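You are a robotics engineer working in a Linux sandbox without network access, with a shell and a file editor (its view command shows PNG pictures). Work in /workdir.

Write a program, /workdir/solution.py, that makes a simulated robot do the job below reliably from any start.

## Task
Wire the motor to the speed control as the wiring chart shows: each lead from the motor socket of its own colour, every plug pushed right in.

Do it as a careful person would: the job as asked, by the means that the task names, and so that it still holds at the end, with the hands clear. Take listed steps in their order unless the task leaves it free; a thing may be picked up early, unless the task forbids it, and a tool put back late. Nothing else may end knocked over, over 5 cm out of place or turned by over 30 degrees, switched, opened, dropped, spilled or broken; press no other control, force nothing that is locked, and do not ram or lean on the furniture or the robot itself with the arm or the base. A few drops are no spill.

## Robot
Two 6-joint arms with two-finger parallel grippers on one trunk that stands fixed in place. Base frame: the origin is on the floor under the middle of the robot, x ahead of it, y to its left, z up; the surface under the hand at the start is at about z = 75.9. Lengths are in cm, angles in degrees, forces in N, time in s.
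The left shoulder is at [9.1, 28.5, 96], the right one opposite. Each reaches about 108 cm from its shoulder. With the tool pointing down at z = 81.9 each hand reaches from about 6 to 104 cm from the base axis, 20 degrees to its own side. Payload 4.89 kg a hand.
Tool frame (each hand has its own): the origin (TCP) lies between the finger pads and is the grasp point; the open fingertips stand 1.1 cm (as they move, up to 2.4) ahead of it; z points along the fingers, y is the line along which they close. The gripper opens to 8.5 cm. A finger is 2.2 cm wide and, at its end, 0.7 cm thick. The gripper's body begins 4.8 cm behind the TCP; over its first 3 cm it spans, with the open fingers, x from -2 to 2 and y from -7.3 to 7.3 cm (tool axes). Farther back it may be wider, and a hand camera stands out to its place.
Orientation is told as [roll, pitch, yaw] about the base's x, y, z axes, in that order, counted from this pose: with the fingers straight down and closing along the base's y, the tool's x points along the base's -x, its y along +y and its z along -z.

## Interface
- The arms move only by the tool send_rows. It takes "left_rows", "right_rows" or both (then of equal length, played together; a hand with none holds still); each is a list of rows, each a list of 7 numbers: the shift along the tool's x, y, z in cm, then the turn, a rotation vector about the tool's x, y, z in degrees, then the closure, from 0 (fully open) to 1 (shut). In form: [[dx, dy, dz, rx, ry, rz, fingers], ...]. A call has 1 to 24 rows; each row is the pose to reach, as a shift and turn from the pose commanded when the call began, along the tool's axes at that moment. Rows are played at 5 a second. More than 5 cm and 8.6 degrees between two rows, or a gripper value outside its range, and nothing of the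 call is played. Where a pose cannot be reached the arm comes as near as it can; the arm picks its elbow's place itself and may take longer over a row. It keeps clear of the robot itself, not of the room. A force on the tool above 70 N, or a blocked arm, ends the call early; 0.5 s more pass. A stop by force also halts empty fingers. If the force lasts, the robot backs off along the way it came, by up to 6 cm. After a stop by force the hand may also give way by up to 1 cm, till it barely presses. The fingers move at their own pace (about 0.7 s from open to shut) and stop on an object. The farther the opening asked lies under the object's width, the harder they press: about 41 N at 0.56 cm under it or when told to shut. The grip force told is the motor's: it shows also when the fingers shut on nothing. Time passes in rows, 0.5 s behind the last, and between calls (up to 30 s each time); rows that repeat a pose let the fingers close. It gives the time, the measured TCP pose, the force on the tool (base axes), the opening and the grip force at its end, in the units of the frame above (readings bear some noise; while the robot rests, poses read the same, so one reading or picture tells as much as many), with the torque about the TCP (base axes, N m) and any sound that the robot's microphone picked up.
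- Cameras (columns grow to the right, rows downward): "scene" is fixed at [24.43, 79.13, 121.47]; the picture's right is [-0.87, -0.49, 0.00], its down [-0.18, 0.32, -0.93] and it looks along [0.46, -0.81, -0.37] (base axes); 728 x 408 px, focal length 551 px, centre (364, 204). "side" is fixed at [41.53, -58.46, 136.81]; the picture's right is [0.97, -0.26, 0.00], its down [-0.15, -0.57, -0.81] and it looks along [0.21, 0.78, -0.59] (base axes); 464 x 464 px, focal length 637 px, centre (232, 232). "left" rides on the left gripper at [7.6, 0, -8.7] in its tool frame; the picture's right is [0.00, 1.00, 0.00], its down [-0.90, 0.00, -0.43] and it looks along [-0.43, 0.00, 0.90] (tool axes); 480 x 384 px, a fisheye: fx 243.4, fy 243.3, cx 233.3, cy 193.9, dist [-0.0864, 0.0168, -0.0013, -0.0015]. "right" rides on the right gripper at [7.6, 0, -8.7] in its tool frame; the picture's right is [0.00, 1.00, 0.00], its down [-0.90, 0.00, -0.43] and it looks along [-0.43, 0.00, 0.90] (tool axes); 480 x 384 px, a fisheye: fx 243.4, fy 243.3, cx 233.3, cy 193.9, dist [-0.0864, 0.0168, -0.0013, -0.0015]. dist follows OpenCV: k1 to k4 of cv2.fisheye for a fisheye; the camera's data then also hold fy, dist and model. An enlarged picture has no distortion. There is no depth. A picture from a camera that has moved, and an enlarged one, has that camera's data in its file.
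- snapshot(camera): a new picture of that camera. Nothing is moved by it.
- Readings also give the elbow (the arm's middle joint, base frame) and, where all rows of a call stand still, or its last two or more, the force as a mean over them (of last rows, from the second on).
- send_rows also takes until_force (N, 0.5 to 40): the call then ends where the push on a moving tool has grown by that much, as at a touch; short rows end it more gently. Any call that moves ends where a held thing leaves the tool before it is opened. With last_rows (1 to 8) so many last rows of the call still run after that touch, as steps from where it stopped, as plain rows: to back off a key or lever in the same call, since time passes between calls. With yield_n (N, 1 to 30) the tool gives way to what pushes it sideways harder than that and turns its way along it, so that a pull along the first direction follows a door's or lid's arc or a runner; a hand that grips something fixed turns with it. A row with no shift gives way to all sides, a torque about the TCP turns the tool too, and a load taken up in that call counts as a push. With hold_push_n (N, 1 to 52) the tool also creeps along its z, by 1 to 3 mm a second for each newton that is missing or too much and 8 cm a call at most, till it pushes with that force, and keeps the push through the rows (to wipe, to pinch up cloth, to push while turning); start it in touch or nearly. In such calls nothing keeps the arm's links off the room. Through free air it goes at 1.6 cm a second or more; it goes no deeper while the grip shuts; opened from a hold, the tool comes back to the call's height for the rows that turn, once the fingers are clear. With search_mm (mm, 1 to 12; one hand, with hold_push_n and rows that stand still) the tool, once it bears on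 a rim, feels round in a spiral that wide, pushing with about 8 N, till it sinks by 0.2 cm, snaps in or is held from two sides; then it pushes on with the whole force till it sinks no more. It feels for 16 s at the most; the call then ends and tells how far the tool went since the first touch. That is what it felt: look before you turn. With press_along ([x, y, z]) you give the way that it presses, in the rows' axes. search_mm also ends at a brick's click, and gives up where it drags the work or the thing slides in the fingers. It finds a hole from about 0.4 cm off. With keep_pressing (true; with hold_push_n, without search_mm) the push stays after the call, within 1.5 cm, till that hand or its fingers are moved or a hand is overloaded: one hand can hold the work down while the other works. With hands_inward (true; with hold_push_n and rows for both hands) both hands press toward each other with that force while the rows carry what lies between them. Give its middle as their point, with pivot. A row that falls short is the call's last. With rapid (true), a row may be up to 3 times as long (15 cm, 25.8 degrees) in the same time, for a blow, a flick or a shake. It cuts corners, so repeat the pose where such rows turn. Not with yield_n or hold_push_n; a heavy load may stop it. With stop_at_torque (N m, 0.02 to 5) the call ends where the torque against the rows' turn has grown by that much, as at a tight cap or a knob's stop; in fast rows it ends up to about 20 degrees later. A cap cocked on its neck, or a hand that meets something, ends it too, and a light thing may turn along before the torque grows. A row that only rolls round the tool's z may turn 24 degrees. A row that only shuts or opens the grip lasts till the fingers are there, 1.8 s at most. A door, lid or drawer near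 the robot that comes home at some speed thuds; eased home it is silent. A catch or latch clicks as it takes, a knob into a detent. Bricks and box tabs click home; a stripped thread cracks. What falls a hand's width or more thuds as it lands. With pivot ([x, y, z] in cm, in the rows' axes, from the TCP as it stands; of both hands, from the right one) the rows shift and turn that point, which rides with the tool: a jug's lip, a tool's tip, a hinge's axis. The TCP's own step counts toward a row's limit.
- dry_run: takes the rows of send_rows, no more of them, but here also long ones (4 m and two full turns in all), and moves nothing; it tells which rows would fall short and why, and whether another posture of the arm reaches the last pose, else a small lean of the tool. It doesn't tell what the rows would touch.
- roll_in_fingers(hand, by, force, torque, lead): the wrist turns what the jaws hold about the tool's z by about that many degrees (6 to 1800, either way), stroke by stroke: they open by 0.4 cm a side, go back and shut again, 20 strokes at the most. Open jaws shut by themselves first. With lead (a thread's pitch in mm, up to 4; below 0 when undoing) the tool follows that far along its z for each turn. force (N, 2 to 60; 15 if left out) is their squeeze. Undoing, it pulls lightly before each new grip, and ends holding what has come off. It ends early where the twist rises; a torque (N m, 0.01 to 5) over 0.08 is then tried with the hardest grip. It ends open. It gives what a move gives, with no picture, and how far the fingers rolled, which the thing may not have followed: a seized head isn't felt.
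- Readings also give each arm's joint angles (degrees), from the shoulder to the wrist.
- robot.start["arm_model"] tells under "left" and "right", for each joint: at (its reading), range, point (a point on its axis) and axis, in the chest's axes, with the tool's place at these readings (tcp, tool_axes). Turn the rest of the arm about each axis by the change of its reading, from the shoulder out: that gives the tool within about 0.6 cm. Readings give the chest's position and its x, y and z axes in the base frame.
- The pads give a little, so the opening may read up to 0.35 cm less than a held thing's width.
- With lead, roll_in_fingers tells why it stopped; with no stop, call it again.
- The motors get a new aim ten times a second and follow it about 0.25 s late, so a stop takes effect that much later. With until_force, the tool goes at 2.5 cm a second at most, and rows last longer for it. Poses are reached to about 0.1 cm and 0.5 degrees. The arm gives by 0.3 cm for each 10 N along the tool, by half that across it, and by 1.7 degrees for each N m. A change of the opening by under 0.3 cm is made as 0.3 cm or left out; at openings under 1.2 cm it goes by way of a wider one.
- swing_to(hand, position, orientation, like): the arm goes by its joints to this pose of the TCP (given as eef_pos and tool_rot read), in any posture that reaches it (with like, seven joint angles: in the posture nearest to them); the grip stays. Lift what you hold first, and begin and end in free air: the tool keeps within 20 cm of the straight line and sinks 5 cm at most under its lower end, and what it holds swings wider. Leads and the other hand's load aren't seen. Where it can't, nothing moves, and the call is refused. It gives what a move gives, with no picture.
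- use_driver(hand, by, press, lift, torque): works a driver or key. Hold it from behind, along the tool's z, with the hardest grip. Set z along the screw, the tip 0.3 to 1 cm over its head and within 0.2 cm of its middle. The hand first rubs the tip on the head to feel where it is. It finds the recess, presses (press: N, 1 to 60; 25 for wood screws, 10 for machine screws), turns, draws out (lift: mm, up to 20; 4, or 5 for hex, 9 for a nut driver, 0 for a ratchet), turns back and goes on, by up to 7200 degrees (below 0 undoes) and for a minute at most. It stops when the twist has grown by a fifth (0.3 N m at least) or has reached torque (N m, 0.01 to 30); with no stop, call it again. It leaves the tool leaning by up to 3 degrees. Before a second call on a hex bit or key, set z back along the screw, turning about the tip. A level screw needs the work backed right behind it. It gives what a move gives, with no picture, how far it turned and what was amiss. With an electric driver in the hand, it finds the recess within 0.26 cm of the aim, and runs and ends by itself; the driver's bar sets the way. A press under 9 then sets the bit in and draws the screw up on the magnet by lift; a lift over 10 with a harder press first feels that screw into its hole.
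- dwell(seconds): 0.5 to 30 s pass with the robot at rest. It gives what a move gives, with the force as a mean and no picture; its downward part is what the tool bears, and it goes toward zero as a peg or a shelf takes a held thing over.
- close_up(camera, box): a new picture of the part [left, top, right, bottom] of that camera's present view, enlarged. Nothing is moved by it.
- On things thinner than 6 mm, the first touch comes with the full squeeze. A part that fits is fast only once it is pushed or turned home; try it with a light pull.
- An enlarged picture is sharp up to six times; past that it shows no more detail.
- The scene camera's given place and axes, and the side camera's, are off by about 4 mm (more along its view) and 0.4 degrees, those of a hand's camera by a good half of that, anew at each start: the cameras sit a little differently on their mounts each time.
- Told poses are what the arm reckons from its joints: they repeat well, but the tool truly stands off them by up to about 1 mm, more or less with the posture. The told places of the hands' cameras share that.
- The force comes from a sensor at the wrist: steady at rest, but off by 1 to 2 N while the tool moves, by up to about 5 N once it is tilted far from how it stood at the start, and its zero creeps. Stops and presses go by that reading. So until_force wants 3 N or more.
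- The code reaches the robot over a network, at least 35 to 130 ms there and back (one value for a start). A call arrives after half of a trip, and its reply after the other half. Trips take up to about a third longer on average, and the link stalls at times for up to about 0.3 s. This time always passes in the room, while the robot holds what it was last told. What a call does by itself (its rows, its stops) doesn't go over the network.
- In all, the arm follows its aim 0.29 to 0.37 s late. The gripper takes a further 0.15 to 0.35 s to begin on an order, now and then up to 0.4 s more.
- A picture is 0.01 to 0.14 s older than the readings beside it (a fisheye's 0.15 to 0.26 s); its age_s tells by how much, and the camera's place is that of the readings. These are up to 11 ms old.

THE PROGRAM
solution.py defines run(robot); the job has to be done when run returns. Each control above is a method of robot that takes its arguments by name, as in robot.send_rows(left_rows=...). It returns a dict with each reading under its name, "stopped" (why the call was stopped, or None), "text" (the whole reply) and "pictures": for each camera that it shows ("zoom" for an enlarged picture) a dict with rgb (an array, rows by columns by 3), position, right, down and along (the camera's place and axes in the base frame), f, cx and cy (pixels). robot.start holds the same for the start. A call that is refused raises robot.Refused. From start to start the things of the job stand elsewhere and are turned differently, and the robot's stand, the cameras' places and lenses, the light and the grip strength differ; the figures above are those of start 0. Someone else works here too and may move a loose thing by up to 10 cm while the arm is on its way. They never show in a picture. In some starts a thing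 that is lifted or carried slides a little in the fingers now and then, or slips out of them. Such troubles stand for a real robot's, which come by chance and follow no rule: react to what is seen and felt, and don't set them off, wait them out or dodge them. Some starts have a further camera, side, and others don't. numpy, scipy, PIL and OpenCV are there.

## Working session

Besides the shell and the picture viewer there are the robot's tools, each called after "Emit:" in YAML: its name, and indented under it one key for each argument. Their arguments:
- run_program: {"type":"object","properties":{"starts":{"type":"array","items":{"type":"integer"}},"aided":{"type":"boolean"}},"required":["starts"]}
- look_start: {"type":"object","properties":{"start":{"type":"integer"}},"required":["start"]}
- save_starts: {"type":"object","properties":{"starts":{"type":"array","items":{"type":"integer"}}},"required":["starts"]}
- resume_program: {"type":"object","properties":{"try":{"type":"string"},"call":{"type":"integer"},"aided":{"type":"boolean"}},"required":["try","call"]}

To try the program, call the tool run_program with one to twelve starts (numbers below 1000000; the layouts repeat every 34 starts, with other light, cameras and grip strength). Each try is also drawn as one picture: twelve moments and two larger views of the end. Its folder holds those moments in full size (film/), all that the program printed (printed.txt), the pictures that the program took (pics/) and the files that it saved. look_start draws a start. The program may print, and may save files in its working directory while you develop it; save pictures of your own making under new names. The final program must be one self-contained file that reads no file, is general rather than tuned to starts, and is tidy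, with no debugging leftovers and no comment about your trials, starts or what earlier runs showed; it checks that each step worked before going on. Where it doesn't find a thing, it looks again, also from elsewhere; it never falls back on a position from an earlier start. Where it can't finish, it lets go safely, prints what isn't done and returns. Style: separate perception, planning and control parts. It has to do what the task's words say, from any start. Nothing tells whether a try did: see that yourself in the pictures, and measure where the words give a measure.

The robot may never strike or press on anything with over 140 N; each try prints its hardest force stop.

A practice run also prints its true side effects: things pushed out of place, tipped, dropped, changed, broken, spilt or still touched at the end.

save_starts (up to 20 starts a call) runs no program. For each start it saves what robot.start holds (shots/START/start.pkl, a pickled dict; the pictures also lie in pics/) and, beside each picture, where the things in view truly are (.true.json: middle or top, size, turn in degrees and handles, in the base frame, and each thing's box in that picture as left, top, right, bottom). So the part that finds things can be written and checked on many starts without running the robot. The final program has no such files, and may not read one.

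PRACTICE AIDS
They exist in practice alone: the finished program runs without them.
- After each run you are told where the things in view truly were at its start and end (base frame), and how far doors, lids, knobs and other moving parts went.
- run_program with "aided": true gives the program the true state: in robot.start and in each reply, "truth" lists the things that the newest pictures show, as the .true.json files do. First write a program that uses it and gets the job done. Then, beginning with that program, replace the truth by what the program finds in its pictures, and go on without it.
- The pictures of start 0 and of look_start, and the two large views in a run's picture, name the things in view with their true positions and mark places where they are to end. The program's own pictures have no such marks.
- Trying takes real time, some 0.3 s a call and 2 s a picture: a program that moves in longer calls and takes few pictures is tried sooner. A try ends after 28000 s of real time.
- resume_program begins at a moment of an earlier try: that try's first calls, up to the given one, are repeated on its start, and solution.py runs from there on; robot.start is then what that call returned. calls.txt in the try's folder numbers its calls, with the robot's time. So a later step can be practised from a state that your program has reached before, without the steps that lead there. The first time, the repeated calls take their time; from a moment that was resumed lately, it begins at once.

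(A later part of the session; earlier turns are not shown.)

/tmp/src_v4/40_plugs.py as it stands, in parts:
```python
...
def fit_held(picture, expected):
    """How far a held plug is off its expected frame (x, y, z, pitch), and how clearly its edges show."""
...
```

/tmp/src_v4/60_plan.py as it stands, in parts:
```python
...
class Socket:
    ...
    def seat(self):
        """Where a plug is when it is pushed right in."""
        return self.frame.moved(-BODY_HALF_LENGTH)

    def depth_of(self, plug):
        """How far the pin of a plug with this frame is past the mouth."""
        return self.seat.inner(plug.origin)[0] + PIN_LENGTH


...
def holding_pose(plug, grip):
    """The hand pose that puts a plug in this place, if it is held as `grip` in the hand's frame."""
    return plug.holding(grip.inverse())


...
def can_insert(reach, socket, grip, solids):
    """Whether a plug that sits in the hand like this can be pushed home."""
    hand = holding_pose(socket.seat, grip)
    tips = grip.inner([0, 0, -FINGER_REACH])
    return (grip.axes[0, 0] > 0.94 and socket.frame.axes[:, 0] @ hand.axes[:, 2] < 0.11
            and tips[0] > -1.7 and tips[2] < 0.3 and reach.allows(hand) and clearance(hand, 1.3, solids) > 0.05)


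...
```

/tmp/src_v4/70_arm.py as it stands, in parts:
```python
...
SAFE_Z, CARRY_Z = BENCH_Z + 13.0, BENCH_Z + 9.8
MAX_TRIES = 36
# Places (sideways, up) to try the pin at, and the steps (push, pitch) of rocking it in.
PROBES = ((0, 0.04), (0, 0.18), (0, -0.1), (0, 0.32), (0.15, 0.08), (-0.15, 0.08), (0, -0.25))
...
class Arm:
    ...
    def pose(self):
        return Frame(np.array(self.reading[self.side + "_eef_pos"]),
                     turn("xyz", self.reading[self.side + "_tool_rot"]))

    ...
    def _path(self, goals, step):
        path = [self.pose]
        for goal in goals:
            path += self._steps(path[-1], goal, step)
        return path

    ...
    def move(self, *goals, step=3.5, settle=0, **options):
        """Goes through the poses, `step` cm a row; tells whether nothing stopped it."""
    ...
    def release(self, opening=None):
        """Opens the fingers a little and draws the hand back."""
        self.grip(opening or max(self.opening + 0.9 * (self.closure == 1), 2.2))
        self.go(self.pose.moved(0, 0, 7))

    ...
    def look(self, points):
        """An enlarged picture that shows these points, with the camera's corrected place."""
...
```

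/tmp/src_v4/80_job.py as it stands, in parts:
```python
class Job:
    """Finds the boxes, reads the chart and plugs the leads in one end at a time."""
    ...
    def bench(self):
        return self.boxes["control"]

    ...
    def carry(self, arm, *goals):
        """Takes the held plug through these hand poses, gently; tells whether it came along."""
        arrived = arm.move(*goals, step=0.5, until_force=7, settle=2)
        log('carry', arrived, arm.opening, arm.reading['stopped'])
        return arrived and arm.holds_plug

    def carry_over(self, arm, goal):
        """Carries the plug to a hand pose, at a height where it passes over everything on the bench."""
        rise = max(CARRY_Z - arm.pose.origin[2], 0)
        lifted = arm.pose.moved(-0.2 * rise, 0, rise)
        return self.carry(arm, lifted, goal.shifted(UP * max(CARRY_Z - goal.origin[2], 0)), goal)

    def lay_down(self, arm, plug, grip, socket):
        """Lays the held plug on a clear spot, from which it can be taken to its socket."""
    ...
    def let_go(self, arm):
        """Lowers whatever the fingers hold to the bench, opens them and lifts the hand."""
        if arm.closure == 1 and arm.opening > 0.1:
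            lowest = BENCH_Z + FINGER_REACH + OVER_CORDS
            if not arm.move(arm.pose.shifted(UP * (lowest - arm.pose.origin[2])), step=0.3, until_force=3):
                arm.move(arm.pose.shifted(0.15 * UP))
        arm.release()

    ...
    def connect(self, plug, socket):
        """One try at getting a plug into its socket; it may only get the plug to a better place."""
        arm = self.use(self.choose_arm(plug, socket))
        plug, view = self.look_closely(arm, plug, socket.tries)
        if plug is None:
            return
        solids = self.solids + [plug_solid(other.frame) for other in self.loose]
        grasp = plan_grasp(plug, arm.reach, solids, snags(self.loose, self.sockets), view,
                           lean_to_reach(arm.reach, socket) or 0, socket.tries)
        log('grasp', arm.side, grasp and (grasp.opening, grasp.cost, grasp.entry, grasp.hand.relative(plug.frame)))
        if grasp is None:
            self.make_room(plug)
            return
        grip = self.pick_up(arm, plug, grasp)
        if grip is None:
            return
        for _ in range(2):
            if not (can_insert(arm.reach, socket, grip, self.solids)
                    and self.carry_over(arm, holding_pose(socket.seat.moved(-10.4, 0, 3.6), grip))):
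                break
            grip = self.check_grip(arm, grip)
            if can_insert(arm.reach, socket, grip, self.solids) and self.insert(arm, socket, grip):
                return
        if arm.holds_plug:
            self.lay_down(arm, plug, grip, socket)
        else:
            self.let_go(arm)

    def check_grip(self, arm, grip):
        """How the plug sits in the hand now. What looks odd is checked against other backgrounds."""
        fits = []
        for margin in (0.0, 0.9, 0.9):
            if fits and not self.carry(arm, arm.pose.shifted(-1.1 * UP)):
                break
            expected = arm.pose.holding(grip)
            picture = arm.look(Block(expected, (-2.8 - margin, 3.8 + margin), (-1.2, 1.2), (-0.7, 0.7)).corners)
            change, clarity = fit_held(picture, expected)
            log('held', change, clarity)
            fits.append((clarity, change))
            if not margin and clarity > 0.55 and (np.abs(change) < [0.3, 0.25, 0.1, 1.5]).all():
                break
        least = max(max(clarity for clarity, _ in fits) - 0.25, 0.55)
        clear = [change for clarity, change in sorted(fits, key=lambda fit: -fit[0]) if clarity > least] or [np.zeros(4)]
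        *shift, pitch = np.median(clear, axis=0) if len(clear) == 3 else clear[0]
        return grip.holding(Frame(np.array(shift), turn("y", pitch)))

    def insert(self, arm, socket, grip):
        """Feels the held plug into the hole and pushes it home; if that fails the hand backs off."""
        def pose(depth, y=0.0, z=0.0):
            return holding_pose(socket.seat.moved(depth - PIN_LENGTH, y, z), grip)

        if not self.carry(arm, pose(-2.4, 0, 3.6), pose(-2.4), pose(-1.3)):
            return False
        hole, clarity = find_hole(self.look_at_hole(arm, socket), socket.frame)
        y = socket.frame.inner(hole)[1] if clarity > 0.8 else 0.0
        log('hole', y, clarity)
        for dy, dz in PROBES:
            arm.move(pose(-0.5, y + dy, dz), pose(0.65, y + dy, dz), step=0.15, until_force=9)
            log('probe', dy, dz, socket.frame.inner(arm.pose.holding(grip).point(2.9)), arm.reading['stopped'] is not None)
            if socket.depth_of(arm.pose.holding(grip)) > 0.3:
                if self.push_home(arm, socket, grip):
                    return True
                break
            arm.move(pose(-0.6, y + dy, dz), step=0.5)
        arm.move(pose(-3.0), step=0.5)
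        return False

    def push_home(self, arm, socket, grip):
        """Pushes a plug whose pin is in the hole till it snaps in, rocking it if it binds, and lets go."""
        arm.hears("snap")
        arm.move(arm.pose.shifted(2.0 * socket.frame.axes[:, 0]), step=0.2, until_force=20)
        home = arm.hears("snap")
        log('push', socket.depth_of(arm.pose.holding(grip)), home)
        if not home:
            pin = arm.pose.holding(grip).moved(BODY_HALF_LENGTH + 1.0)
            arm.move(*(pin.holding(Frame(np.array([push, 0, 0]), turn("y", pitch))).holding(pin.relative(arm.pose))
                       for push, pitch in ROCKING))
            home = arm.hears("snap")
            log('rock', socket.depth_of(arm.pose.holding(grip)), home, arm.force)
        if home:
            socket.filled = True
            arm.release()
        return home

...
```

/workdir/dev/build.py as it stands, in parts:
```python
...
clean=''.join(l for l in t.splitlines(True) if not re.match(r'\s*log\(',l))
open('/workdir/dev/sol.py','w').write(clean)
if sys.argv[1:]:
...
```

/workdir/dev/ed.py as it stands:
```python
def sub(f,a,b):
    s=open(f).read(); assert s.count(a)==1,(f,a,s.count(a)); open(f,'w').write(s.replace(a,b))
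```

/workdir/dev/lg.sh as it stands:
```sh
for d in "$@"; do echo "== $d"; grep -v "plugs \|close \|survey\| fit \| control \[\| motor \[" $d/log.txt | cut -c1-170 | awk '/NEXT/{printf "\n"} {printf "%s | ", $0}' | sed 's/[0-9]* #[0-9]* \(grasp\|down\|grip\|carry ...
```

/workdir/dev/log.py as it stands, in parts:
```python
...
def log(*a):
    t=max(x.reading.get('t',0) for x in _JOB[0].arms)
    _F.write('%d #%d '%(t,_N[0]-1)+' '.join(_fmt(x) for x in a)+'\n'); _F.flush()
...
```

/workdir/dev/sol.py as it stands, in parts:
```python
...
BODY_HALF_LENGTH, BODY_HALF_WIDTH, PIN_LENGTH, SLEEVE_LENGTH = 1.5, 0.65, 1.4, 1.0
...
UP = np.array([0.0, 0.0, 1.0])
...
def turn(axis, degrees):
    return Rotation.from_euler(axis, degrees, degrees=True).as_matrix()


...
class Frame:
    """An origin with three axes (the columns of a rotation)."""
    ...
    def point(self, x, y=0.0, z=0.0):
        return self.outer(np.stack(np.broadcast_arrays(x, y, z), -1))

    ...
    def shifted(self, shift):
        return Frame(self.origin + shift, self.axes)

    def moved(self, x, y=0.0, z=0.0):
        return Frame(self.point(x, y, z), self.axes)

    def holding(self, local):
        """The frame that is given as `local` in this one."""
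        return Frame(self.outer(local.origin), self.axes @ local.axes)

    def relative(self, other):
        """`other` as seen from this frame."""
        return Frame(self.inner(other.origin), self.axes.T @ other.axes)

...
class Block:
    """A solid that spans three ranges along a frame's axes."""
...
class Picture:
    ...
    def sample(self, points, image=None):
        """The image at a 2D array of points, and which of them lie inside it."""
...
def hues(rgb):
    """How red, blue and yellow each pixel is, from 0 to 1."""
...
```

```bash
cd /workdir; cat > /tmp/p2.py <<'EOF'
import sys; sys.path.insert(0,'/workdir/dev')
from ed import sub
P='/workdir/src/60_plan.py'; J='/workdir/src/80_job.py'; G='/workdir/src/40_plugs.py'
s=open(G).read().rstrip('\n')+'''


def held_colour(picture, plug):
    """The colour of a held plug with this frame; the dark fingers round it tell white from black."""
    top = plug.point(*np.meshgrid(np.linspace(-0.8, 0.8, 9), np.linspace(-0.3, 0.3, 5)), BODY_HALF_WIDTH)
    rgb = np.median(picture.sample(top)[0], axis=(0, 1))
    colour, strength = max(hues(rgb).items(), key=lambda item: item[1])
    if strength > 0.5:
        return colour
    return "white" if rgb.mean() > 1.6 * np.percentile(picture.rgb, 25) else "black"


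'''
open(G,'w').write(s)
s=open(J).read(); a=s.index('        for _ in range(2):\n            if not (can_insert'); b=s.index('    def insert(')
s=s[:a]+'''        for _ in range(2):
            if not (can_insert(arm.reach, socket, grip, self.solids)
                    and self.carry_over(arm, holding_pose(socket.seat.moved(-10.4, 0, 3.6), grip))):
                break
            seen = self.check_grip(arm, grip, socket)
            if seen is None:
                break
            grip = seen
            if can_insert(arm.reach, socket, grip, self.solids) and self.insert(arm, socket, grip):
                return
        if arm.holds_plug:
            self.lay_down(arm, plug, grip, socket)
        else:
            self.let_go(arm)

    def check_grip(self, arm, grip, socket):
        """How the plug sits in the hand now, or None if no plug of the socket's colour shows there.

        What looks odd is checked against other backgrounds.
        """
        fits = []
        for margin in (0.0, 0.9, 0.9):
            if margin and not self.carry(arm, arm.pose.shifted(-1.1 * UP)):
                return None
            expected = arm.pose.holding(grip)
            picture = arm.look(Block(expected, (-2.8 - margin, 3.8 + margin), (-1.2, 1.2), (-0.7, 0.7)).corners)
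            change, clarity = fit_held(picture, expected)
            log('held', change, clarity, held_colour(picture, expected.moved(*change[:3])) != socket.colour)
            colour = held_colour(picture, expected.moved(*change[:3]))
            if colour == socket.colour and clarity > 0.55 - 0.05 * socket.tries:
                fits.append((clarity, change))
                if not margin and (np.abs(change) < [0.3, 0.25, 0.1, 1.5]).all():
                    break
        if not fits:
            return None
        clearest, change = max(fits, key=lambda fit: fit[0])
        if sum(clarity > clearest - 0.25 for clarity, _ in fits) == 3:
            change = np.median([change for _, change in fits], axis=0)
        return grip.holding(Frame(change[:3], turn("y", change[3])))

'''+s[b:]
open(J,'w').write(s)
sub(J,'''            if socket.depth_of(arm.pose.holding(grip)) > 0.3:
                if self.push_home(arm, socket, grip):
                    return True
                break
''','''            if socket.depth_of(arm.pose.holding(grip)) > 0.3 and self.push_home(arm, socket, grip):
                return True
            if socket.depth_of(arm.pose.holding(grip)) > PAST_RIM or not arm.holds_plug:
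                break
''')
sub(J,'''        if not home:
            pin =''','''        if not home and socket.depth_of(arm.pose.holding(grip)) > PAST_RIM:
            pin =''')
sub('/workdir/src/70_arm.py','''MAX_TRIES = 36
''','''MAX_TRIES = 40
# A pin that has gone in this far is surely in the hole.
PAST_RIM = 0.55
''')
EOF
python3 /tmp/p2.py
cat > dev/fault.py <<'EOF'
# fault injection for practising the recoveries (never part of the final file)
import random as _rnd, os as _os
_R=_rnd.Random(_os.getcwd()); _left={'drop':3,'short':1,'fake':1}
_carry=Job.carry
def _carry2(self,arm,*goals):
    if _left['drop'] and _R.random()<0.14 and arm.holds_plug and len(goals)==3:
        _left['drop']-=1
        path=arm._path(goals,0.5); k=_R.randrange(len(path)//4,len(path))
        pre=[g for g in path[1:k+1:4]]+[path[k]]
        arm.move(*pre,step=0.5,until_force=7); w=arm.opening
        arm.grip(w+0.7); arm.grip(w+0.7); arm.grip(0); log('FAULT drop',self.bench.relative(arm.pose),arm.opening)
        return False
    return _carry(self,arm,*goals)
Job.carry=_carry2
_push=Job.push_home
def _push2(self,arm,socket,grip):
    if _sys._getframe(1).f_code.co_name=='insert':
        if _left['short'] and _R.random()<0.15:
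            _left['short']-=1; arm.move(arm.pose.shifted(0.25*socket.frame.axes[:,0]),step=0.1)
            log('FAULT short',socket.depth_of(arm.pose.holding(grip))); socket.filled=True; arm.release(); return True
        if _left['fake'] and _R.random()<0.12:
            _left['fake']-=1; arm.move(arm.pose.shifted(-5*socket.frame.axes[:,0]),step=0.5)
            log('FAULT fake'); self.let_go(arm); socket.filled=True; return True
    return _push(self,arm,socket,grip)
Job.push_home=_push2
EOF
python3 dev/build.py dev/log.py dev/fault.py; python3 -c "
import ast;ast.parse(open('/workdir/solution.py').read());ast.parse(open('/workdir/dev/sol.py').read())"
```

```text
(no output)
```

Emit:
run_program:
  starts: [83,84,85,86,88,89]
  aided: true

```text
start 83: the program ran to its end; ended at 707 s after 342 calls; force stops 0; side effects: none; picture: runs/024_start83/film.png
truly, at the start (base frame, cm): yellow patch lead middle [61.7, -1.8, 76.2]; yellow plug middle [60.8, 18.7, 76.5], turned 71.0 degrees; yellow plug middle [62.6, -22.3, 76.5], turned -83.0 degrees; white patch lead middle [65.9, 0.2, 76.2]; white plug middle [65.8, 20.7, 76.5], turned 74.0 degrees; white plug middle [65.8, -20.3, 76.5], turned -94.0 degrees; black patch lead middle [68.0, -9.3, 76.2]; black plug middle [69.4, 11.2, 76.5], turned 76.0 degrees; black plug middle [66.6, -29.7, 76.5], turned -91.0 degrees; blue patch lead middle [70.7, -0.4, 76.2]; blue plug middle [70.0, 20.1, 76.5], turned 119.0 degrees; blue plug middle [71.5, -20.8, 76.5], turned -102.0 degrees; red patch lead middle [74.8, -0.3, 76.2]; red plug middle [74.3, 20.1, 76.5], turned 97.0 degrees; red plug middle [75.5, -20.8, 76.5], turned -94.0 degrees
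truly, at the end (base frame, cm): yellow patch lead middle [67.7, -7.4, 78.6]; yellow plug middle [76.2, 5.9, 79.9], turned 57.0 degrees; yellow plug middle [76.2, -20.7, 79.9], turned -37.0 degrees; white patch lead middle [68.5, 2.2, 78.7]; white plug middle [76.2, 16.7, 79.9], turned 75.0 degrees; white plug middle [76.2, -9.9, 79.9], turned 169.0 degrees; black patch lead middle [66.3, -7.7, 77.8]; black plug middle [76.2, 2.3, 79.9], turned -95.0 degrees; black plug middle [76.2, -17.1, 79.9], turned 128.0 degrees; blue patch lead middle [66.3, 2.7, 77.7]; blue plug middle [76.2, 13.1, 79.9], turned 100.0 degrees; blue plug middle [76.2, -6.3, 79.9], turned -179.0 degrees; red patch lead middle [68.6, -1.4, 79.0]; red plug middle [76.2, -13.5, 79.9], turned 94.0 degrees; red plug middle [76.2, 9.5, 79.9], turned 100.0 degrees
truly, parts that move: meter switch turns from 0 (shut) to 90 (open) degrees: 0 at the start, 0 to 0 on the way, 0 at the end; red mains switch turns from 0 (shut) to 90 (open) degrees: 0 at the start, 0 to 0 on the way, 0 at the end

start 84: the program ran to its end; ended at 550 s after 261 calls; force stops 0; side effects: none; picture: runs/024_start84/film.png
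truly, at the start (base frame, cm): yellow patch lead middle [72.0, -2.7, 76.2]; yellow plug middle [71.2, 17.8, 76.5], turned 71.0 degrees; yellow plug middle [72.8, -23.2, 76.5], turned -83.0 degrees; white patch lead middle [75.9, 0.2, 76.2]; white plug middle [75.8, 20.7, 76.5], turned 74.0 degrees; white plug middle [75.8, -20.3, 76.5], turned -94.0 degrees; black patch lead middle [78.4, -8.6, 76.2]; black plug middle [78.7, 11.9, 76.5], turned 78.0 degrees; black plug middle [78.0, -29.1, 76.5], turned -89.0 degrees; blue patch lead middle [83.9, 9.1, 76.2]; blue plug middle [86.2, 29.4, 76.5], turned 87.0 degrees; blue plug middle [81.0, -11.2, 76.5], turned -122.0 degrees; red patch lead middle [83.4, -4.9, 76.3]; red plug middle [83.0, 15.6, 76.6], turned 91.0 degrees; red plug middle [83.5, -25.4, 76.5], turned 50.0 degrees
truly, at the end (base frame, cm): yellow patch lead middle [77.6, -7.2, 78.8]; yellow plug middle [86.2, 5.9, 79.9], turned -117.0 degrees; yellow plug middle [86.2, -20.7, 79.9], turned 37.0 degrees; white patch lead middle [77.7, 3.5, 78.5]; white plug middle [86.2, 16.7, 79.9], turned -112.0 degrees; white plug middle [86.2, -9.9, 79.9], turned -130.0 degrees; black patch lead middle [76.3, -7.3, 77.8]; black plug middle [86.2, 2.3, 79.9], turned -103.0 degrees; black plug middle [86.2, -17.1, 79.9], turned -101.0 degrees; blue patch lead middle [76.4, 4.4, 77.7]; blue plug middle [86.2, 13.1, 79.9], turned 133.0 degrees; blue plug middle [86.2, -6.3, 79.9], turned 156.0 degrees; red patch lead middle [77.1, -2.4, 77.6]; red plug middle [86.2, 9.5, 79.9], turned -59.0 degrees; red plug middle [86.2, -13.5, 79.9], turned 88.0 degrees
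truly, parts that move: meter switch turns from 0 (shut) to 90 (open) degrees: 0 at the start, 0 to 0 on the way, 0 at the end; red mains switch turns from 0 (shut) to 90 (open) degrees: 0 at the start, 0 to 0 on the way, 0 at the end

start 85: the program ran to its end; ended at 1778 s after 892 calls; force stops 0; side effects: none; picture: runs/024_start85/film.png
truly, at the start (base frame, cm): yellow patch lead middle [72.6, -18.4, 76.2]; yellow plug middle [66.9, 1.0, 76.5], turned 112.0 degrees; yellow plug middle [79.4, -37.7, 76.5], turned -58.0 degrees; white patch lead middle [70.6, 2.2, 76.3]; white plug middle [73.1, 22.6, 76.5], turned -38.0 degrees; white plug middle [67.1, -18.0, 76.6], turned -102.0 degrees; black patch lead middle [73.1, -12.8, 76.3]; black plug middle [73.2, 7.7, 76.5], turned 44.0 degrees; black plug middle [74.2, -33.1, 76.5], turned -81.0 degrees; blue patch lead middle [77.8, 0.1, 76.2]; blue plug middle [80.0, 20.5, 76.5], turned 113.0 degrees; blue plug middle [77.1, -20.3, 76.5], turned -136.0 degrees; red patch lead middle [78.4, -8.6, 76.3]; red plug middle [77.4, 11.9, 76.6], turned 96.0 degrees; red plug middle [78.5, -29.1, 76.5], turned -80.0 degrees
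truly, at the end (base frame, cm): yellow patch lead middle [72.9, -11.9, 78.2]; yellow plug middle [81.1, 0.9, 79.9], turned 93.0 degrees; yellow plug middle [81.2, -25.7, 79.9], turned -92.0 degrees; white patch lead middle [73.2, -0.9, 78.3]; white plug middle [81.1, 11.7, 79.9], turned 101.0 degrees; white plug middle [81.2, -14.9, 79.9], turned -95.0 degrees; black patch lead middle [70.3, -11.1, 77.3]; black plug middle [75.1, -3.9, 77.0], turned -11.0 degrees; black plug middle [81.2, -22.1, 79.9], turned -121.0 degrees; blue patch lead middle [71.9, -0.2, 77.8]; blue plug middle [81.1, 8.1, 79.9], turned -92.0 degrees; blue plug middle [81.2, -11.3, 79.9], turned -160.0 degrees; red patch lead middle [72.1, -7.7, 77.7]; red plug middle [81.2, 4.5, 79.9], turned -95.0 degrees; red plug middle [81.2, -18.5, 79.9], turned -90.0 degrees
truly, parts that move: meter switch turns from 0 (shut) to 90 (open) degrees: 0 at the start, 0 to 0 on the way, 0 at the end; red mains switch turns from 0 (shut) to 90 (open) degrees: 0 at the start, 0 to 0 on the way, 0 at the end
Not done: the black lead is not plugged into the control box.

start 86: the program ran to its end; ended at 645 s after 326 calls; force stops 0; side effects: none; picture: runs/024_start86/film.png
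truly, at the start (base frame, cm): yellow patch lead middle [63.3, -10.1, 76.2]; yellow plug middle [63.6, 10.4, 76.5], turned 68.0 degrees; yellow plug middle [62.9, -30.6, 76.5], turned -86.0 degrees; white patch lead middle [66.8, 4.5, 76.2]; white plug middle [67.0, 25.0, 76.5], turned 74.0 degrees; white plug middle [66.5, -16.0, 76.5], turned -95.0 degrees; black patch lead middle [61.2, -1.5, 76.2]; black plug middle [61.3, 19.0, 76.5], turned 79.0 degrees; black plug middle [60.9, -22.0, 76.5], turned -88.0 degrees; blue patch lead middle [75.9, 10.4, 76.2]; blue plug middle [79.1, 30.7, 76.5], turned 117.0 degrees; blue plug middle [74.1, -10.0, 76.5], turned -118.0 degrees; red patch lead middle [71.5, -7.9, 76.2]; red plug middle [73.6, 12.5, 76.5], turned 90.0 degrees; red plug middle [69.6, -28.3, 76.5], turned -101.0 degrees
truly, at the end (base frame, cm): yellow patch lead middle [67.7, -7.3, 78.2]; yellow plug middle [76.2, 5.9, 79.9], turned 55.0 degrees; yellow plug middle [76.2, -20.7, 79.9], turned 126.0 degrees; white patch lead middle [67.9, 3.2, 77.8]; white plug middle [76.2, 16.7, 79.9], turned 119.0 degrees; white plug middle [76.2, -9.9, 79.9], turned -95.0 degrees; black patch lead middle [66.1, -7.5, 78.4]; black plug middle [76.2, 2.3, 79.9], turned -48.0 degrees; black plug middle [76.2, -17.1, 79.9], turned 113.0 degrees; blue patch lead middle [66.6, 4.9, 77.8]; blue plug middle [76.2, 13.1, 79.9], turned 90.0 degrees; blue plug middle [76.2, -6.3, 79.9], turned -90.0 degrees; red patch lead middle [67.6, -1.8, 77.5]; red plug middle [76.2, 9.5, 79.9], turned 129.0 degrees; red plug middle [76.2, -13.5, 79.9], turned -176.0 degrees
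truly, parts that move: meter switch turns from 0 (shut) to 90 (open) degrees: 0 at the start, 0 to 0 on the way, 0 at the end; red mains switch turns from 0 (shut) to 90 (open) degrees: 0 at the start, 0 to 0 on the way, 0 at the end

start 88: the program ran to its end; ended at 1715 s after 847 calls; force stops 0; side effects: none; picture: runs/024_start88/film.png
truly, at the start (base frame, cm): yellow patch lead middle [67.1, 7.1, 76.2]; yellow plug middle [67.4, 27.6, 76.5], turned 67.0 degrees; yellow plug middle [66.7, -13.4, 76.5], turned -86.0 degrees; white patch lead middle [71.8, 15.5, 76.2]; white plug middle [73.3, 35.9, 76.5], turned 70.0 degrees; white plug middle [70.3, -5.0, 76.5], turned -98.0 degrees; black patch lead middle [76.6, 18.3, 76.2]; black plug middle [78.3, 38.7, 76.5], turned 128.0 degrees; black plug middle [73.7, -2.0, 76.5], turned -109.0 degrees; blue patch lead middle [76.6, 10.2, 76.3]; blue plug middle [74.3, 30.4, 76.5], turned 85.0 degrees; blue plug middle [76.8, -10.3, 76.5], turned -81.0 degrees; red patch lead middle [80.5, 3.6, 76.2]; red plug middle [80.0, 24.1, 76.5], turned 97.0 degrees; red plug middle [81.1, -16.9, 76.5], turned -94.0 degrees
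truly, at the end (base frame, cm): yellow patch lead middle [72.9, 2.8, 78.6]; yellow plug middle [81.2, 15.9, 79.9], turned -114.0 degrees; yellow plug middle [81.2, -10.7, 79.9], turned 144.0 degrees; white patch lead middle [72.6, 13.1, 78.6]; white plug middle [81.2, 26.7, 79.9], turned 108.0 degrees; white plug middle [81.2, 0.1, 79.9], turned -132.0 degrees; black patch lead middle [70.6, 10.1, 78.0]; black plug middle [74.0, 4.5, 76.7], turned 68.0 degrees; black plug middle [81.2, 12.3, 79.9], turned -90.0 degrees; blue patch lead middle [71.3, 13.3, 77.8]; blue plug middle [81.2, 23.1, 79.9], turned -141.0 degrees; blue plug middle [81.1, 3.7, 79.9], turned -177.0 degrees; red patch lead middle [71.9, 7.8, 77.8]; red plug middle [81.2, 19.5, 79.9], turned -159.0 degrees; red plug middle [81.2, -3.5, 79.9], turned -112.0 degrees
truly, parts that move: meter switch turns from 0 (shut) to 90 (open) degrees: 0 at the start, 0 to 0 on the way, 0 at the end; red mains switch turns from 0 (shut) to 90 (open) degrees: 0 at the start, 0 to 0 on the way, 0 at the end
Not done: the black lead is not plugged into the motor box.

start 89: the program ran to its end; ended at 722 s after 374 calls; force stops 0; side effects: none; picture: runs/024_start89/film.png
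truly, at the start (base frame, cm): yellow patch lead middle [62.1, -17.2, 76.2]; yellow plug middle [64.8, 3.1, 76.5], turned 54.0 degrees; yellow plug middle [61.1, -37.7, 76.5], turned -66.0 degrees; white patch lead middle [61.4, -6.8, 76.2]; white plug middle [63.0, 13.6, 76.5], turned 56.0 degrees; white plug middle [60.1, -27.2, 76.5], turned -107.0 degrees; black patch lead middle [68.6, -14.4, 76.2]; black plug middle [68.3, 6.1, 76.5], turned 80.0 degrees; black plug middle [68.8, -34.9, 76.5], turned -87.0 degrees; blue patch lead middle [74.6, -5.0, 76.2]; blue plug middle [77.4, 15.3, 76.5], turned 127.0 degrees; blue plug middle [71.3, -25.2, 76.5], turned -96.0 degrees; red patch lead middle [75.0, -17.8, 76.3]; red plug middle [72.7, 2.4, 76.6], turned 104.0 degrees; red plug middle [75.4, -38.3, 76.5], turned -108.0 degrees
truly, at the end (base frame, cm): yellow patch lead middle [67.7, -17.3, 78.6]; yellow plug middle [76.2, -4.1, 79.9], turned 107.0 degrees; yellow plug middle [76.2, -30.7, 79.9], turned 144.0 degrees; white patch lead middle [67.8, -6.5, 78.6]; white plug middle [76.2, 6.7, 79.9], turned -169.0 degrees; white plug middle [76.2, -19.9, 79.9], turned 121.0 degrees; black patch lead middle [66.3, -17.2, 77.8]; black plug middle [76.2, -7.7, 79.9], turned -98.0 degrees; black plug middle [76.2, -27.1, 79.9], turned 134.0 degrees; blue patch lead middle [66.5, -6.8, 77.7]; blue plug middle [76.2, 3.1, 79.9], turned -118.0 degrees; blue plug middle [76.2, -16.3, 79.9], turned 110.0 degrees; red patch lead middle [66.9, -12.4, 78.0]; red plug middle [76.2, -0.5, 79.9], turned 11.0 degrees; red plug middle [76.2, -23.5, 79.9], turned 173.0 degrees
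truly, parts that move: meter switch turns from 0 (shut) to 90 (open) degrees: 0 at the start, 0 to 0 on the way, 0 at the end; red mains switch turns from 0 (shut) to 90 (open) degrees: 0 at the start, 0 to 0 on the way, 0 at the end
```

```bash
cd /workdir; grep -H "FAULT" runs/024_*/log.txt | cut -c10-120; for s in 85 88; do echo == $s; awk '/FAULT/{f=1} f' runs/024_start$s/log.txt | grep "NEXT\|FAULT\|grasp\|down\|grip \|room\|spot\|carry False\|outline" | sed 's/^[0-9]* #\([0-9]*\) NEXT/\n#\1/; s/^[0-9]* #[0-9]* //; s/stopped in.*//; s/-\?0\.00\b/0/g; s/<\[0.25 0 -2.22\]|//' | tr '\n' '|' | sed 's/||/\n/g' | cut -c1-210; done
```

```text
start83/log.txt:134 #22 FAULT fake
start83/log.txt:404 #59 FAULT drop <[-5.39 7.08 8.94]|[0.00 0.50 -0.00]> 0.00
start83/log.txt:676 #102 FAULT short 0.73
start84/log.txt:93 #16 FAULT drop <[-9.10 0.11 9.66]|[-0.00 0.40 83.76]> 0.00
start84/log.txt:406 #62 FAULT short 0.75
start85/log.txt:108 #18 FAULT drop <[-10.57 -25.39 9.85]|[3.80 0.00 -24.40]> 0.00
start85/log.txt:249 #42 FAULT fake
start85/log.txt:287 #46 FAULT drop <[-6.57 10.02 9.78]|[0.00 -0.40 34.40]> 0.00
start85/log.txt:313 #50 FAULT drop <[-6.53 12.43 6.98]|[-0.20 0.30 40.40]> 0.00
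start85/log.txt:481 #74 FAULT short 0.77
start86/log.txt:64 #12 FAULT fake
start86/log.txt:100 #16 FAULT drop <[-10.81 0.32 9.94]|[-1.30 0.10 16.88]> 0.00
start86/log.txt:172 #26 FAULT drop <[-10.84 2.02 9.81]|[-0.10 -0.20 20.88]> 0.00
start86/log.txt:455 #70 FAULT drop <[-14.05 -0.44 9.84]|[-0.20 -0.20 40.38]> 0.00
start88/log.txt:104 #18 FAULT drop <[-9.13 1.82 9.60]|[0.10 -6.10 87.00]> 0.00
start88/log.txt:288 #44 FAULT drop <[-8.60 9.66 9.87]|[-0.10 0.20 42.60]> 0.00
start88/log.txt:363 #54 FAULT drop <[-11.98 -6.65 9.90]|[-0.10 -0.10 1.80]> 0.00
start88/log.txt:401 #60 FAULT short 0.74
start88/log.txt:601 #96 FAULT fake
start89/log.txt:71 #16 FAULT drop <[-9.45 0.01 8.53]|[0.20 0.40 -0.22]> 0.00
start89/log.txt:114 #24 FAULT fake
start89/log.txt:312 #52 FAULT drop <[-12.42 -30.49 9.76]|[-0.40 0.10 -6.72]> 0.00
start89/log.txt:404 #70 FAULT short 0.71
start89/log.txt:473 #79 FAULT drop <[-5.51 3.70 8.84]|[-0.20 1.20 0.28]> 0.00
== 85
FAULT drop <[-10.57 -25.39 9.85]|[3.80 0 -24.40]> 0
#25  [red -6.4 7.5 82 0.98] control 0|outline [red -6.5 7.4 83 1.08] 1.86|grasp left [2.40 0.20 0 [0 0 0]>]|down [0 -0.03 0.07] False|grip 1.32 23.70
#31  [red -9.5 -30.6 -29 1.03] motor 1|outline [red -9.6 -30.3 -28 1.06] 1.68|grasp right [2.40 0.17 0 [0 0 0]>]|down [-0.03 0 -0.05] False|grip 1.32 23.50
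#39  [bla -9.8 3.2 80 1.08] control 0|outline [bla -9.8 2.9 82 0.96] 1.73|grasp right [2.40 0.18 0 [0 0 0]>]|down [0.01 0.03 0.05] False|grip 1.32 24.40|FAULT fake
#45  [blu -2.0 15.8 58 1.02] control 0|outline [blu -2.1 15.5 57 1.03] 1.77|grasp left [2.40 0 0 [0 0 0]>]|down [-0.02 -0.02 0] False|grip 1.27 24.10|FAULT drop <[-6.57 10.02 9.78]|[0 -0.40 34.40]> 0
#49  [blu -5.7 13.2 40 1.05] control 1|outline [blu -5.8 13.0 40 1.10] 1.83|grasp left [2.40 0 0 [0 0 0]>]|down [-0.07 -0.03 0.05] False|grip 1.32 23.80|FAULT drop <[-6.53 12.43 6.98]|[-0.20 0.30 40.40]> 0
#53  [blu -6.2 14.0 47 0.99] control 2|outline [blu -6.3 13.7 46 1.09] 1.86|grasp left [2.40 0.82 0 [0 6.00 0]>]|down [-0.01 -0.01 0.01] False|grip 1.32 24.20
#59  [bla -7.6 -38.7 -70 1.06] motor 0|outline [bla -7.7 -38.3 -71 1.08] 1.90|grasp right [2.40 0 0 [0 0 0]>]|down [0.05 0.06 0.01] False|grip 1.32 23.60
#65  [yel -15.9 -3.7 98 1.01] control 0|outline [yel -15.8 -3.7 97 1.06] 1.95|grasp right [2.40 0.15 0 [0 0 0]>]|down [0.02 0.04 -0.03] False|grip 1.27 23.60
#71  [yel -6.9 -33.9 -57 1.02] motor 0|outline [yel -6.9 -33.8 -54 1.03] 1.76|grasp right [2.40 0 0 [0 0 0]>]|down [-0.02 0 -0.01] False|grip 1.32 23.90|FAULT short 0.77
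#77  [whi -13.3 -22.8 -99 0.81] motor 0|outline [whi -13.3 -22.6 -97 0.78] 1.79|grasp right [2.40 0.19 0 [0 0 0]>]|down [-0.06 -0.08 -0.25] True|grip 1.27 23.20
#83  [whi -9.3 13.7 77 0.75] control 0|outline [whi -9.3 13.3 76 0.55] 1.61|grasp left [2.40 0 0 [0 0 0]>]|down [-0.07 0.02 0.02] False|grip 1.27 23.70
#94  [bla -4.1 -1.5 -140 0.86] control 1|outline [bla -3.8 -1.5 41 0.66] 1.44|grasp right None|room red|spot <[-7.50 0 0.65]|[0 0 0]>
#100  [bla -3.7 -1.2 40 0.95] control 2|outline [bla -3.9 -1.5 41 0.72] 1.89|grasp right [1.90 19.97 0 <[0.70 0 -2.39]|[20 0 180]>]|down [0.04 0 0] False|grip 1.45 23.60|spot <[-6.00 -7.51 0.65]|[0 0 41.82]>
#104  [bla -5.2 -6.9 -159 0.81] control 3|outline [bla -4.9 -6.8 21 1.04] 1.61|grasp right [1.90 1.03 0 [-7.00 0 0]>]|down [0.02 0.02 0.01] False|grip 1.32 23.70|spot <[-6.00 -8.28 0.65]|[0 0 21.27]>
#116  [red -6.7 2.7 17 0.97] control 1|outline [red -6.9 2.9 24 0.86] 1.16|grasp right [2.40 0.41 0 [0 0 0]>]|down [-0.08 0 -0.04] False|grip 0.28 23.10
#120  [red -5.4 2.6 -11 0.79] control 2|outline [red -5.6 2.7 -11 1.01] 1.30|grasp right [2.40 5.08 0 [0 6.00 0]>]|down [-0.06 0.01 0.05] False|grip 1.32 23.50|carry False 1.32 |spot <[-8.00 -0.29 0.65]|[0 0 -1
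#128  [bla -7.1 -8.1 10 0.78] control 4|outline [bla -7.0 -8.2 10 1.01] 1.55|grasp left [3.80 7.71 0 <[0.30 0 -2.52]|[14.00 0 90]>]|down [-0.06 -0.01 -0.10] False|grip 3.05 23.40|spot <[-7.50 -9.69 0.65]|[0 0 1
#136  [bla -7.5 -9.0 8 0.84] control 5|outline [bla -7.5 -9.0 7 1.10] 1.59|grasp left [2.40 0.60 0 <[0.70 0 -2.22]|[0 0 0]>]|down [-0.01 -0.02 0] False|grip 1.32 23.40|spot <[-7.50 -8.97 0.65]|[0 0 8.00]>
#151  [red -7.9 6.0 20 0.95] control 3|outline [red -8.1 5.9 19 0.67] 1.26|grasp left [2.40 2.17 0 <[-0.10 0 -2.22]|[7.00 0 0]>]|down [0.01 0.04 -0.05] False|grip 1.32 24.00|carry False 1.32 |spot <[-11.00 8.93
#155  [bla -8.5 -6.7 29 0.79] control 6|outline [bla -8.5 -6.7 25 0.99] 1.53|grasp left [2.40 1.06 0 [7.00 0 0]>]|down [0.04 -0.11 0.07] False|grip 1.27 23.80|carry False 1.32 |spot <[-7.00 -8.15 0.65]|[0 0 25.
#159  [bla -9.0 -6.4 30 0.88] control 7|outline [bla -8.8 -6.3 27 1.10] 1.55|grasp left [2.40 1.43 0 <[-0.10 0 -2.22]|[0 6.00 0]>]|down [-0.02 0 0.02] False|grip 1.27 24.10|carry False 1.40 |spot <[-6.50 -7.85 
#163  [red -9.4 7.1 31 0.73] control 4|outline [red -9.6 6.8 33 1.10] 1.58|grasp left [3.80 7.71 0 <[0.30 0 -2.52]|[14.00 0 90]>]|down [-0.08 0.04 -0.03] False|grip 3.05 23.70|spot <[-11.00 9.84 0.65]|[0 0 33.1
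#167  [red -10.7 9.2 38 1.00] control 5|outline [red -11.0 8.9 37 1.05] 1.24|grasp left [2.40 0.60 0 <[0.70 0 -2.22]|[0 0 0]>]|down [-0.02 -0.01 0.01] False|grip 1.80 24.00
#171  [red -10.8 9.3 39 1.02] control 6|outline [red -11.1 9.0 40 0.98] 1.28|grasp left [2.40 0.86 0 [7.00 0 0]>]|down [-0.08 0.03 0.02] False|grip 1.35 24.00
#177  [bla -8.8 -6.7 30 0.85] control 8|outline [bla -8.9 -6.8 27 1.02] 1.50|grasp left [2.40 1.03 0 <[-0.10 0 -2.22]|[0 0 0]>]|down [-0.05 0.04 -0.16] False|grip 1.32 23.60|spot <[-7.50 -8.28 0.65]|[0 0 27.01]
#189  [bla -7.8 -8.5 20 1.04] control 9|outline [bla -7.8 -8.7 18 1.08] 1.30|grasp left [3.80 8.06 0 <[0.30 0 -2.52]|[-14.00 0 -90]>]|down [0.01 -0.01 -0.24] True|grip 3.00 23.90|spot <[-7.50 -8.66 0.65]|[0 0 1
#193  [bla -7.6 -7.9 20 0.99] control 10|outline [bla -7.6 -8.1 19 1.11] 1.43|grasp left [2.40 0.53 0 [7.00 0 0]>]|down [-0.02 0.06 0.02] False|grip 1.32 23.70|spot <[-7.50 -8.15 0.65]|[0 0 19.23]>
#203  [bla -7.8 -8.2 18 0.92] control 11|outline [bla -7.8 -8.3 14 1.11] 1.56|grasp left [2.40 1.10 0 [0 6.00 0]>]|down [-0.09 -0.02 0.04] False|grip 1.32 23.50|spot <[-7.50 -8.31 0.65]|[0 0 14.91]>
#210  [bla -8.4 -8.5 18 0.90] control 12|outline [bla -8.4 -8.6 15 1.08] 1.57|grasp left [2.40 0.91 0 [-7.00 0 0]>]|down [-0.04 -0.09 0.12] False|grip 1.32 23.80|spot <[-7.50 -8.56 0.65]|[0 0 15.01]>
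#220  [bla -8.0 -8.5 12 0.87] control 13|outline [bla -7.9 -8.7 12 1.10] 1.57|grasp left [2.40 0.28 0 [0 0 0]>]|down [-0.10 0.05 0.04] False|grip 1.32 24.00|spot <[-7.50 -8.69 0.65]|[0 0 12.22]>
#232  [bla -7.8 -8.5 10 0.91] control 14|outline [bla -7.9 -8.7 9 1.11] 1.58|grasp left [3.80 7.89 0 <[0.30 0 -2.52]|[0 0 90]>]|down [0 0.02 -0.25] False|grip 3.05 23.90|spot <[-7.50 -8.66 0.65]|[0 0 9.65]>
#236  [bla -7.5 -8.2 11 0.85] control 15|outline [bla -7.5 -8.3 12 1.10] 1.64|grasp left [2.40 0.85 0 [7.00 6.00 0]>]|down [-0.10 0.02 -0.06] False|grip 1.32 24.20|spot <[-7.50 -8.34 0.65]|[0 0 12.56]>
#243  [bla -8.3 -8.5 11 0.87] control 16|outline [bla -8.1 -8.5 11 1.09] 1.58|grasp left [1.90 0.55 0 [0 0 0]>]|down [0.01 -0.02 -0.03] False|grip 1.32 24.00|spot <[-7.50 -8.53 0.65]|[0 0 11.72]>
#255  [bla -8.0 -8.5 8 0.86] control 17|outline [bla -7.9 -8.5 7 1.12] 1.55|grasp left [2.40 0.45 0 [0 6.00 0]>]|down [-0.05 0.05 -0.02] False|grip 1.27 23.60|spot <[-7.50 -8.52 0.65]|[0 0 7.56]>
#262  [bla -8.5 -8.7 10 0.93] control 18|outline [bla -8.4 -8.7 10 1.12] 1.55|grasp left [2.40 0.30 0 [0 0 0]>]|down [-0.01 0.05 0.04] False|grip 1.27 23.50|spot <[-7.50 -8.66 0.65]|[0 0 10.33]>
#274  [bla -7.8 -8.7 9 0.90] control 19|outline [bla -8.0 -8.8 8 1.13] 1.55|grasp left [3.80 7.81 0 <[0.30 0 -2.52]|[7.00 0 90]>]|down [-0.03 -0.04 -0.26] True|grip 3.05 23.50|spot <[-7.50 -8.81 0.65]|[0 0 8.89
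== 88
FAULT drop <[-9.13 1.82 9.60]|[0.10 -6.10 87.00]> 0
#21  [red -8.9 3.9 92 0.91] control 3|outline [red -8.7 3.8 93 1.08] 1.91|grasp left [2.40 0.27 0 [0 0 0]>]|down [-0.01 0.01 0.04] False|grip 1.33 39.10
#27  [blu -5.7 -29.7 -89 1.06] motor 0|outline [blu -5.8 -29.5 -89 1.11] 1.86|grasp left [3.80 7.00 0 <[0 0 -2.52]|[0 0 -90]>]|down [-0.03 0.02 -0.05] False|grip 3.00 39.40|spot <[-8.00 -29.54 0.65]|[0 0 -89.85
#31  [blu -8.0 -29.7 -89 1.03] motor 1|outline [blu -8.0 -29.6 -90 1.10] 1.90|grasp left [2.40 0 0 [0 0 0]>]|down [-0.07 0.06 0.02] False|grip 1.33 39.00
#37  [red -3.4 -29.1 -61 0.96] motor 0|outline [red -3.5 -29.0 -62 1.05] 1.76|grasp right [2.40 2.26 0 <[0.25 0 -2.43]|[-14.00 6.00 0]>]|down [-0.09 -0.02 0.01] False|grip 1.33 38.60
#43  [blu -6.6 12.8 58 0.85] control 0|outline [blu -6.7 12.7 54 0.90] 1.82|grasp left [2.40 0 0 [0 0 0]>]|down [0.03 0.09 -0.03] False|grip 1.27 38.70|FAULT drop <[-8.60 9.66 9.87]|[-0.10 0.20 42.60]> 0
#47  [blu -8.0 11.3 50 1.10] control 1|outline [blu -8.0 11.0 50 1.11] 1.88|grasp left [2.40 0.06 0 [0 0 0]>]|down [-0.04 -0.04 0.01] False|grip 1.33 38.80
#53  [bla -4.2 19.2 89 1.06] control 0|outline [bla -4.1 19.1 90 1.04] 1.90|grasp left [2.40 0 0 [0 0 0]>]|down [0.03 -0.03 -0.05] False|grip 1.33 38.90|FAULT drop <[-11.98 -6.65 9.90]|[-0.10 -0.10 1.80]> 0
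#57  [whi -9.3 16.5 89 0.74] control 0|outline [whi -9.1 16.2 88 0.67] 1.66|grasp left [2.40 0 0 [0 0 0]>]|down [-0.07 0.03 0.02] False|grip 1.33 39.20|FAULT short 0.74
#63  [whi -12.0 -24.6 -98 0.74] motor 0|outline [whi -12.3 -24.4 -96 0.74] 1.73|grasp left [2.40 0 0 [0 0 0]>]|down [-0.01 -0.05 -0.02] False|grip 1.33 38.50
#69  [bla -4.5 -1.8 -2 0.79] control 1|outline [bla -4.4 -1.8 2 0.94] 1.72|grasp left [1.90 5.25 0 <[0.70 0 -2.58]|[-20 6.00 0]>]|down [-0.03 0.01 0.10] False|grip 1.33 37.00|spot <[-6.00 -4.85 0.65]|[0 0 2.34]
#76  [bla -5.9 -4.3 -9 0.87] control 2|outline [bla -5.6 -4.5 -1 1.02] 1.62|grasp left [2.40 0.82 0 [0 6.00 0]>]|down [0.02 -0.05 0] False|grip 1.27 38.60|spot <[-6.00 -4.47 0.65]|[0 0 -1.58]>
#87  [bla -7.0 -3.9 -20 0.71] control 3|outline [bla -7.0 -4.0 -6 0.91] 1.11|grasp left [2.40 0.23 0 [0 0 0]>]|down [-0.05 0 0] False|grip 1.72 38.90
#91  [bla -9.2 -35.2 -70 1.07] motor 0|outline [bla -9.3 -34.9 -70 1.09] 1.92|grasp right [2.40 0 0 [0 0 0]>]|down [-0.06 -0.04 0.08] False|grip 1.33 39.00|FAULT fake
#99  [bla -6.6 -28.9 -20 1.03] control 4|outline [bla -6.5 -29.0 -21 1.04] 1.92|grasp left [3.80 8.44 0 <[0 0 -2.52]|[7.00 0 90]>]|down [-0.04 -0.01 -0.06] False|grip 3.00 39.00|spot <[-9.00 -30.48 0.65]|[0 0 -
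#103  [yel -15.1 8.0 89 1.07] control 0|outline [yel -15.0 7.9 88 1.00] 1.90|grasp left [2.40 0 0 [0 0 0]>]|down [-0.03 0.01 0] False|grip 1.33 38.70
#109  [yel -15.0 -34.8 -73 0.95] motor 0|outline [yel -15.0 -34.6 -75 1.09] 1.84|grasp right [2.40 0 0 [0 0 0]>]|down [0.03 0.01 0] False|grip 1.27 39.00
#115  [bla -8.7 -33.3 -58 0.99] control 5|outline [bla -8.7 -33.1 -55 0.85] 1.93|grasp left [1.90 2.10 0 [-7.00 0 0]>]|down [0.04 -0.05 0.02] False|grip 1.33 39.00
#130  [bla -6.8 -3.6 130 0.65] motor 1|outline [bla -6.5 -3.5 -44 0.65] 0.96|grasp left [2.40 5.21 0 <[0.70 0 -2.26]|[-7.00 6.00 0]>]|down [-0.06 -0.05 -0.14] False|grip 1.68 39.60
#138  [bla -6.9 -3.0 138 0.66] motor 2|outline [bla -6.7 -2.9 -40 0.85] 1.10|grasp left [1.90 3.48 0 <[0.70 0 -2.23]|[-14.00 0 0]>]|down [-0.06 -0.07 -0.27] True|grip 1.33 39.30|spot <[-6.50 -11.89 0.65]|[0 0 -
#149  [bla -6.5 -11.8 -40 0.79] motor 3|outline [bla -6.5 -12.0 -35 0.80] 1.09|grasp right [2.40 0.23 0 [0 0 0]>]|down [-0.01 0.07 -0.04] False|grip 1.76 39.20
#153  [bla -6.6 -12.0 -42 0.74] motor 4|outline [bla -6.8 -12.2 -40 0.76] 1.11|grasp right [3.80 8.44 0 <[0 0 -2.52]|[7.00 0 90]>]|down [-0.03 0.01 -0.19] False|grip 3.00 38.40|spot <[-7.50 -12.22 0.65]|[0 0 -4
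#157  [bla -7.7 -12.4 -36 0.79] motor 5|outline [bla -7.6 -12.4 -28 0.87] 1.39|grasp right [2.40 0.60 0 <[0.70 0 -2.22]|[0 0 0]>]|down [-0.07 -0.04 -0.02] False|grip 1.68 38.30
#161  [bla -7.8 -12.3 -30 0.86] motor 6|outline [bla -7.5 -12.3 -26 1.01] 1.38|grasp right [2.40 0.86 0 [7.00 0 0]>]|down [0.02 0.01 0.07] False|grip 1.33 39.00|spot <[-8.00 -12.27 0.65]|[0 0 -26.07]>
#173  [bla -7.7 -12.3 151 0.75] motor 7|outline [bla -7.5 -12.4 -20 0.83] 1.11|grasp right [2.40 1.23 0 <[-0.10 0 -2.22]|[0 6.00 0]>]|down [-0.02 -0.02 -0.01] False|grip 1.79 38.60
#177  [bla -7.5 -12.3 158 0.76] motor 8|outline [bla -7.4 -12.2 -15 0.93] 1.14|grasp right [2.40 0.84 0 <[0.70 0 -2.22]|[0 0 0]>]|down [0.01 -0.02 0] False|grip 1.72 39.00
#181  [bla -7.8 -12.0 160 0.76] motor 9|outline [bla -7.4 -12.0 -12 0.90] 1.25|grasp right [3.80 8.89 0 <[0.30 0 -2.52]|[0 0 -85.00]>]|down [-0.01 0.03 -0.32] True|grip 0 32.00
#185  [bla -5.9 -10.9 -171 0.78] motor 10|outline [bla -5.6 -10.8 7 1.01] 1.34|grasp right [1.90 1.33 0 <[-0.10 0 -2.22]|[0 6.00 0]>]|down [-0.07 0.05 -0.04] False|grip 1.33 38.50|spot <[-6.00 -10.80 0.65]|[0 0
#196  [bla -5.0 -10.9 -169 0.70] motor 11|outline [bla -5.2 -10.8 11 0.78] 1.17|grasp right [1.90 1.17 0 <[0.70 0 -2.22]|[0 0 0]>]|down [0.03 0 0.09] False|grip 1.68 39.00
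#200  [bla -4.9 -10.8 -162 0.74] motor 12|outline [bla -5.1 -10.6 15 0.74] 1.26|grasp right [1.90 1.91 0 [0 12.00 0]>]|down [0.07 0.05 0] False|grip 1.64 38.30
#204  [bla -5.0 -10.6 -159 0.79] motor 13|outline [bla -5.0 -10.5 18 0.74] 1.43|grasp right [1.90 1.90 0 [-7.00 0 0]>]|down [0.03 0.02 -0.01] False|grip 1.27 39.20|spot <[-7.00 -11.95 0.65]|[0 0 18.20]>
#216  [bla -7.9 -13.0 -2 0.82] motor 14|outline [bla -7.8 -12.9 -3 1.07] 1.65|grasp right [3.80 7.89 0 <[0.30 0 -2.52]|[0 0 90]>]|down [-0.01 -0.01 -0.33] True|grip 0 31.30
#220  [bla -6.9 -12.6 9 0.89] motor 15|outline [bla -6.7 -12.4 7 1.01] 1.69|grasp right [2.40 0.85 0 [7.00 6.00 0]>]|down [-0.04 -0.08 0.05] False|grip 1.33 39.20|spot <[-8.00 -12.36 0.65]|[0 0 7.11]>
#227  [bla -9.0 -13.6 -16 0.73] motor 16|outline [bla -8.6 -13.6 -14 1.02] 1.60|grasp right [1.90 0.55 0 [0 0 0]>]|down [-0.03 0.01 0.04] False|grip 1.27 39.10|spot <[-7.50 -12.10 0.65]|[0 0 -14.05]>
#239  [bla -8.1 -12.3 165 0.77] motor 17|outline [bla -7.8 -12.4 -11 0.92] 1.59|grasp right [2.40 0.45 0 [0 6.00 0]>]|down [-0.07 0.01 0.01] False|grip 1.33 38.40|spot <[-8.00 -12.43 0.65]|[0 0 -11.92]>
#251  [bla -9.2 -14.2 162 0.81] motor 18|outline [bla -8.3 -14.5 -16 1.08] 1.51|grasp right [2.40 0.49 0 [0 0 0]>]|down [-0.02 0.06 -0.05] False|grip 1.33 39.00|carry False 1.33 |spot <[-6.50 -11.53 0.65]|[0 0 
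#255  [bla -8.7 -14.2 151 0.74] motor 19|outline [bla -8.7 -14.3 -21 0.82] 1.36|grasp right [3.80 10.20 0 <[0.55 0 -2.52]|[13.95 1.21 85.15]>]|down [0.01 -0.05 -0.44] True|grip 0 31.10|
```

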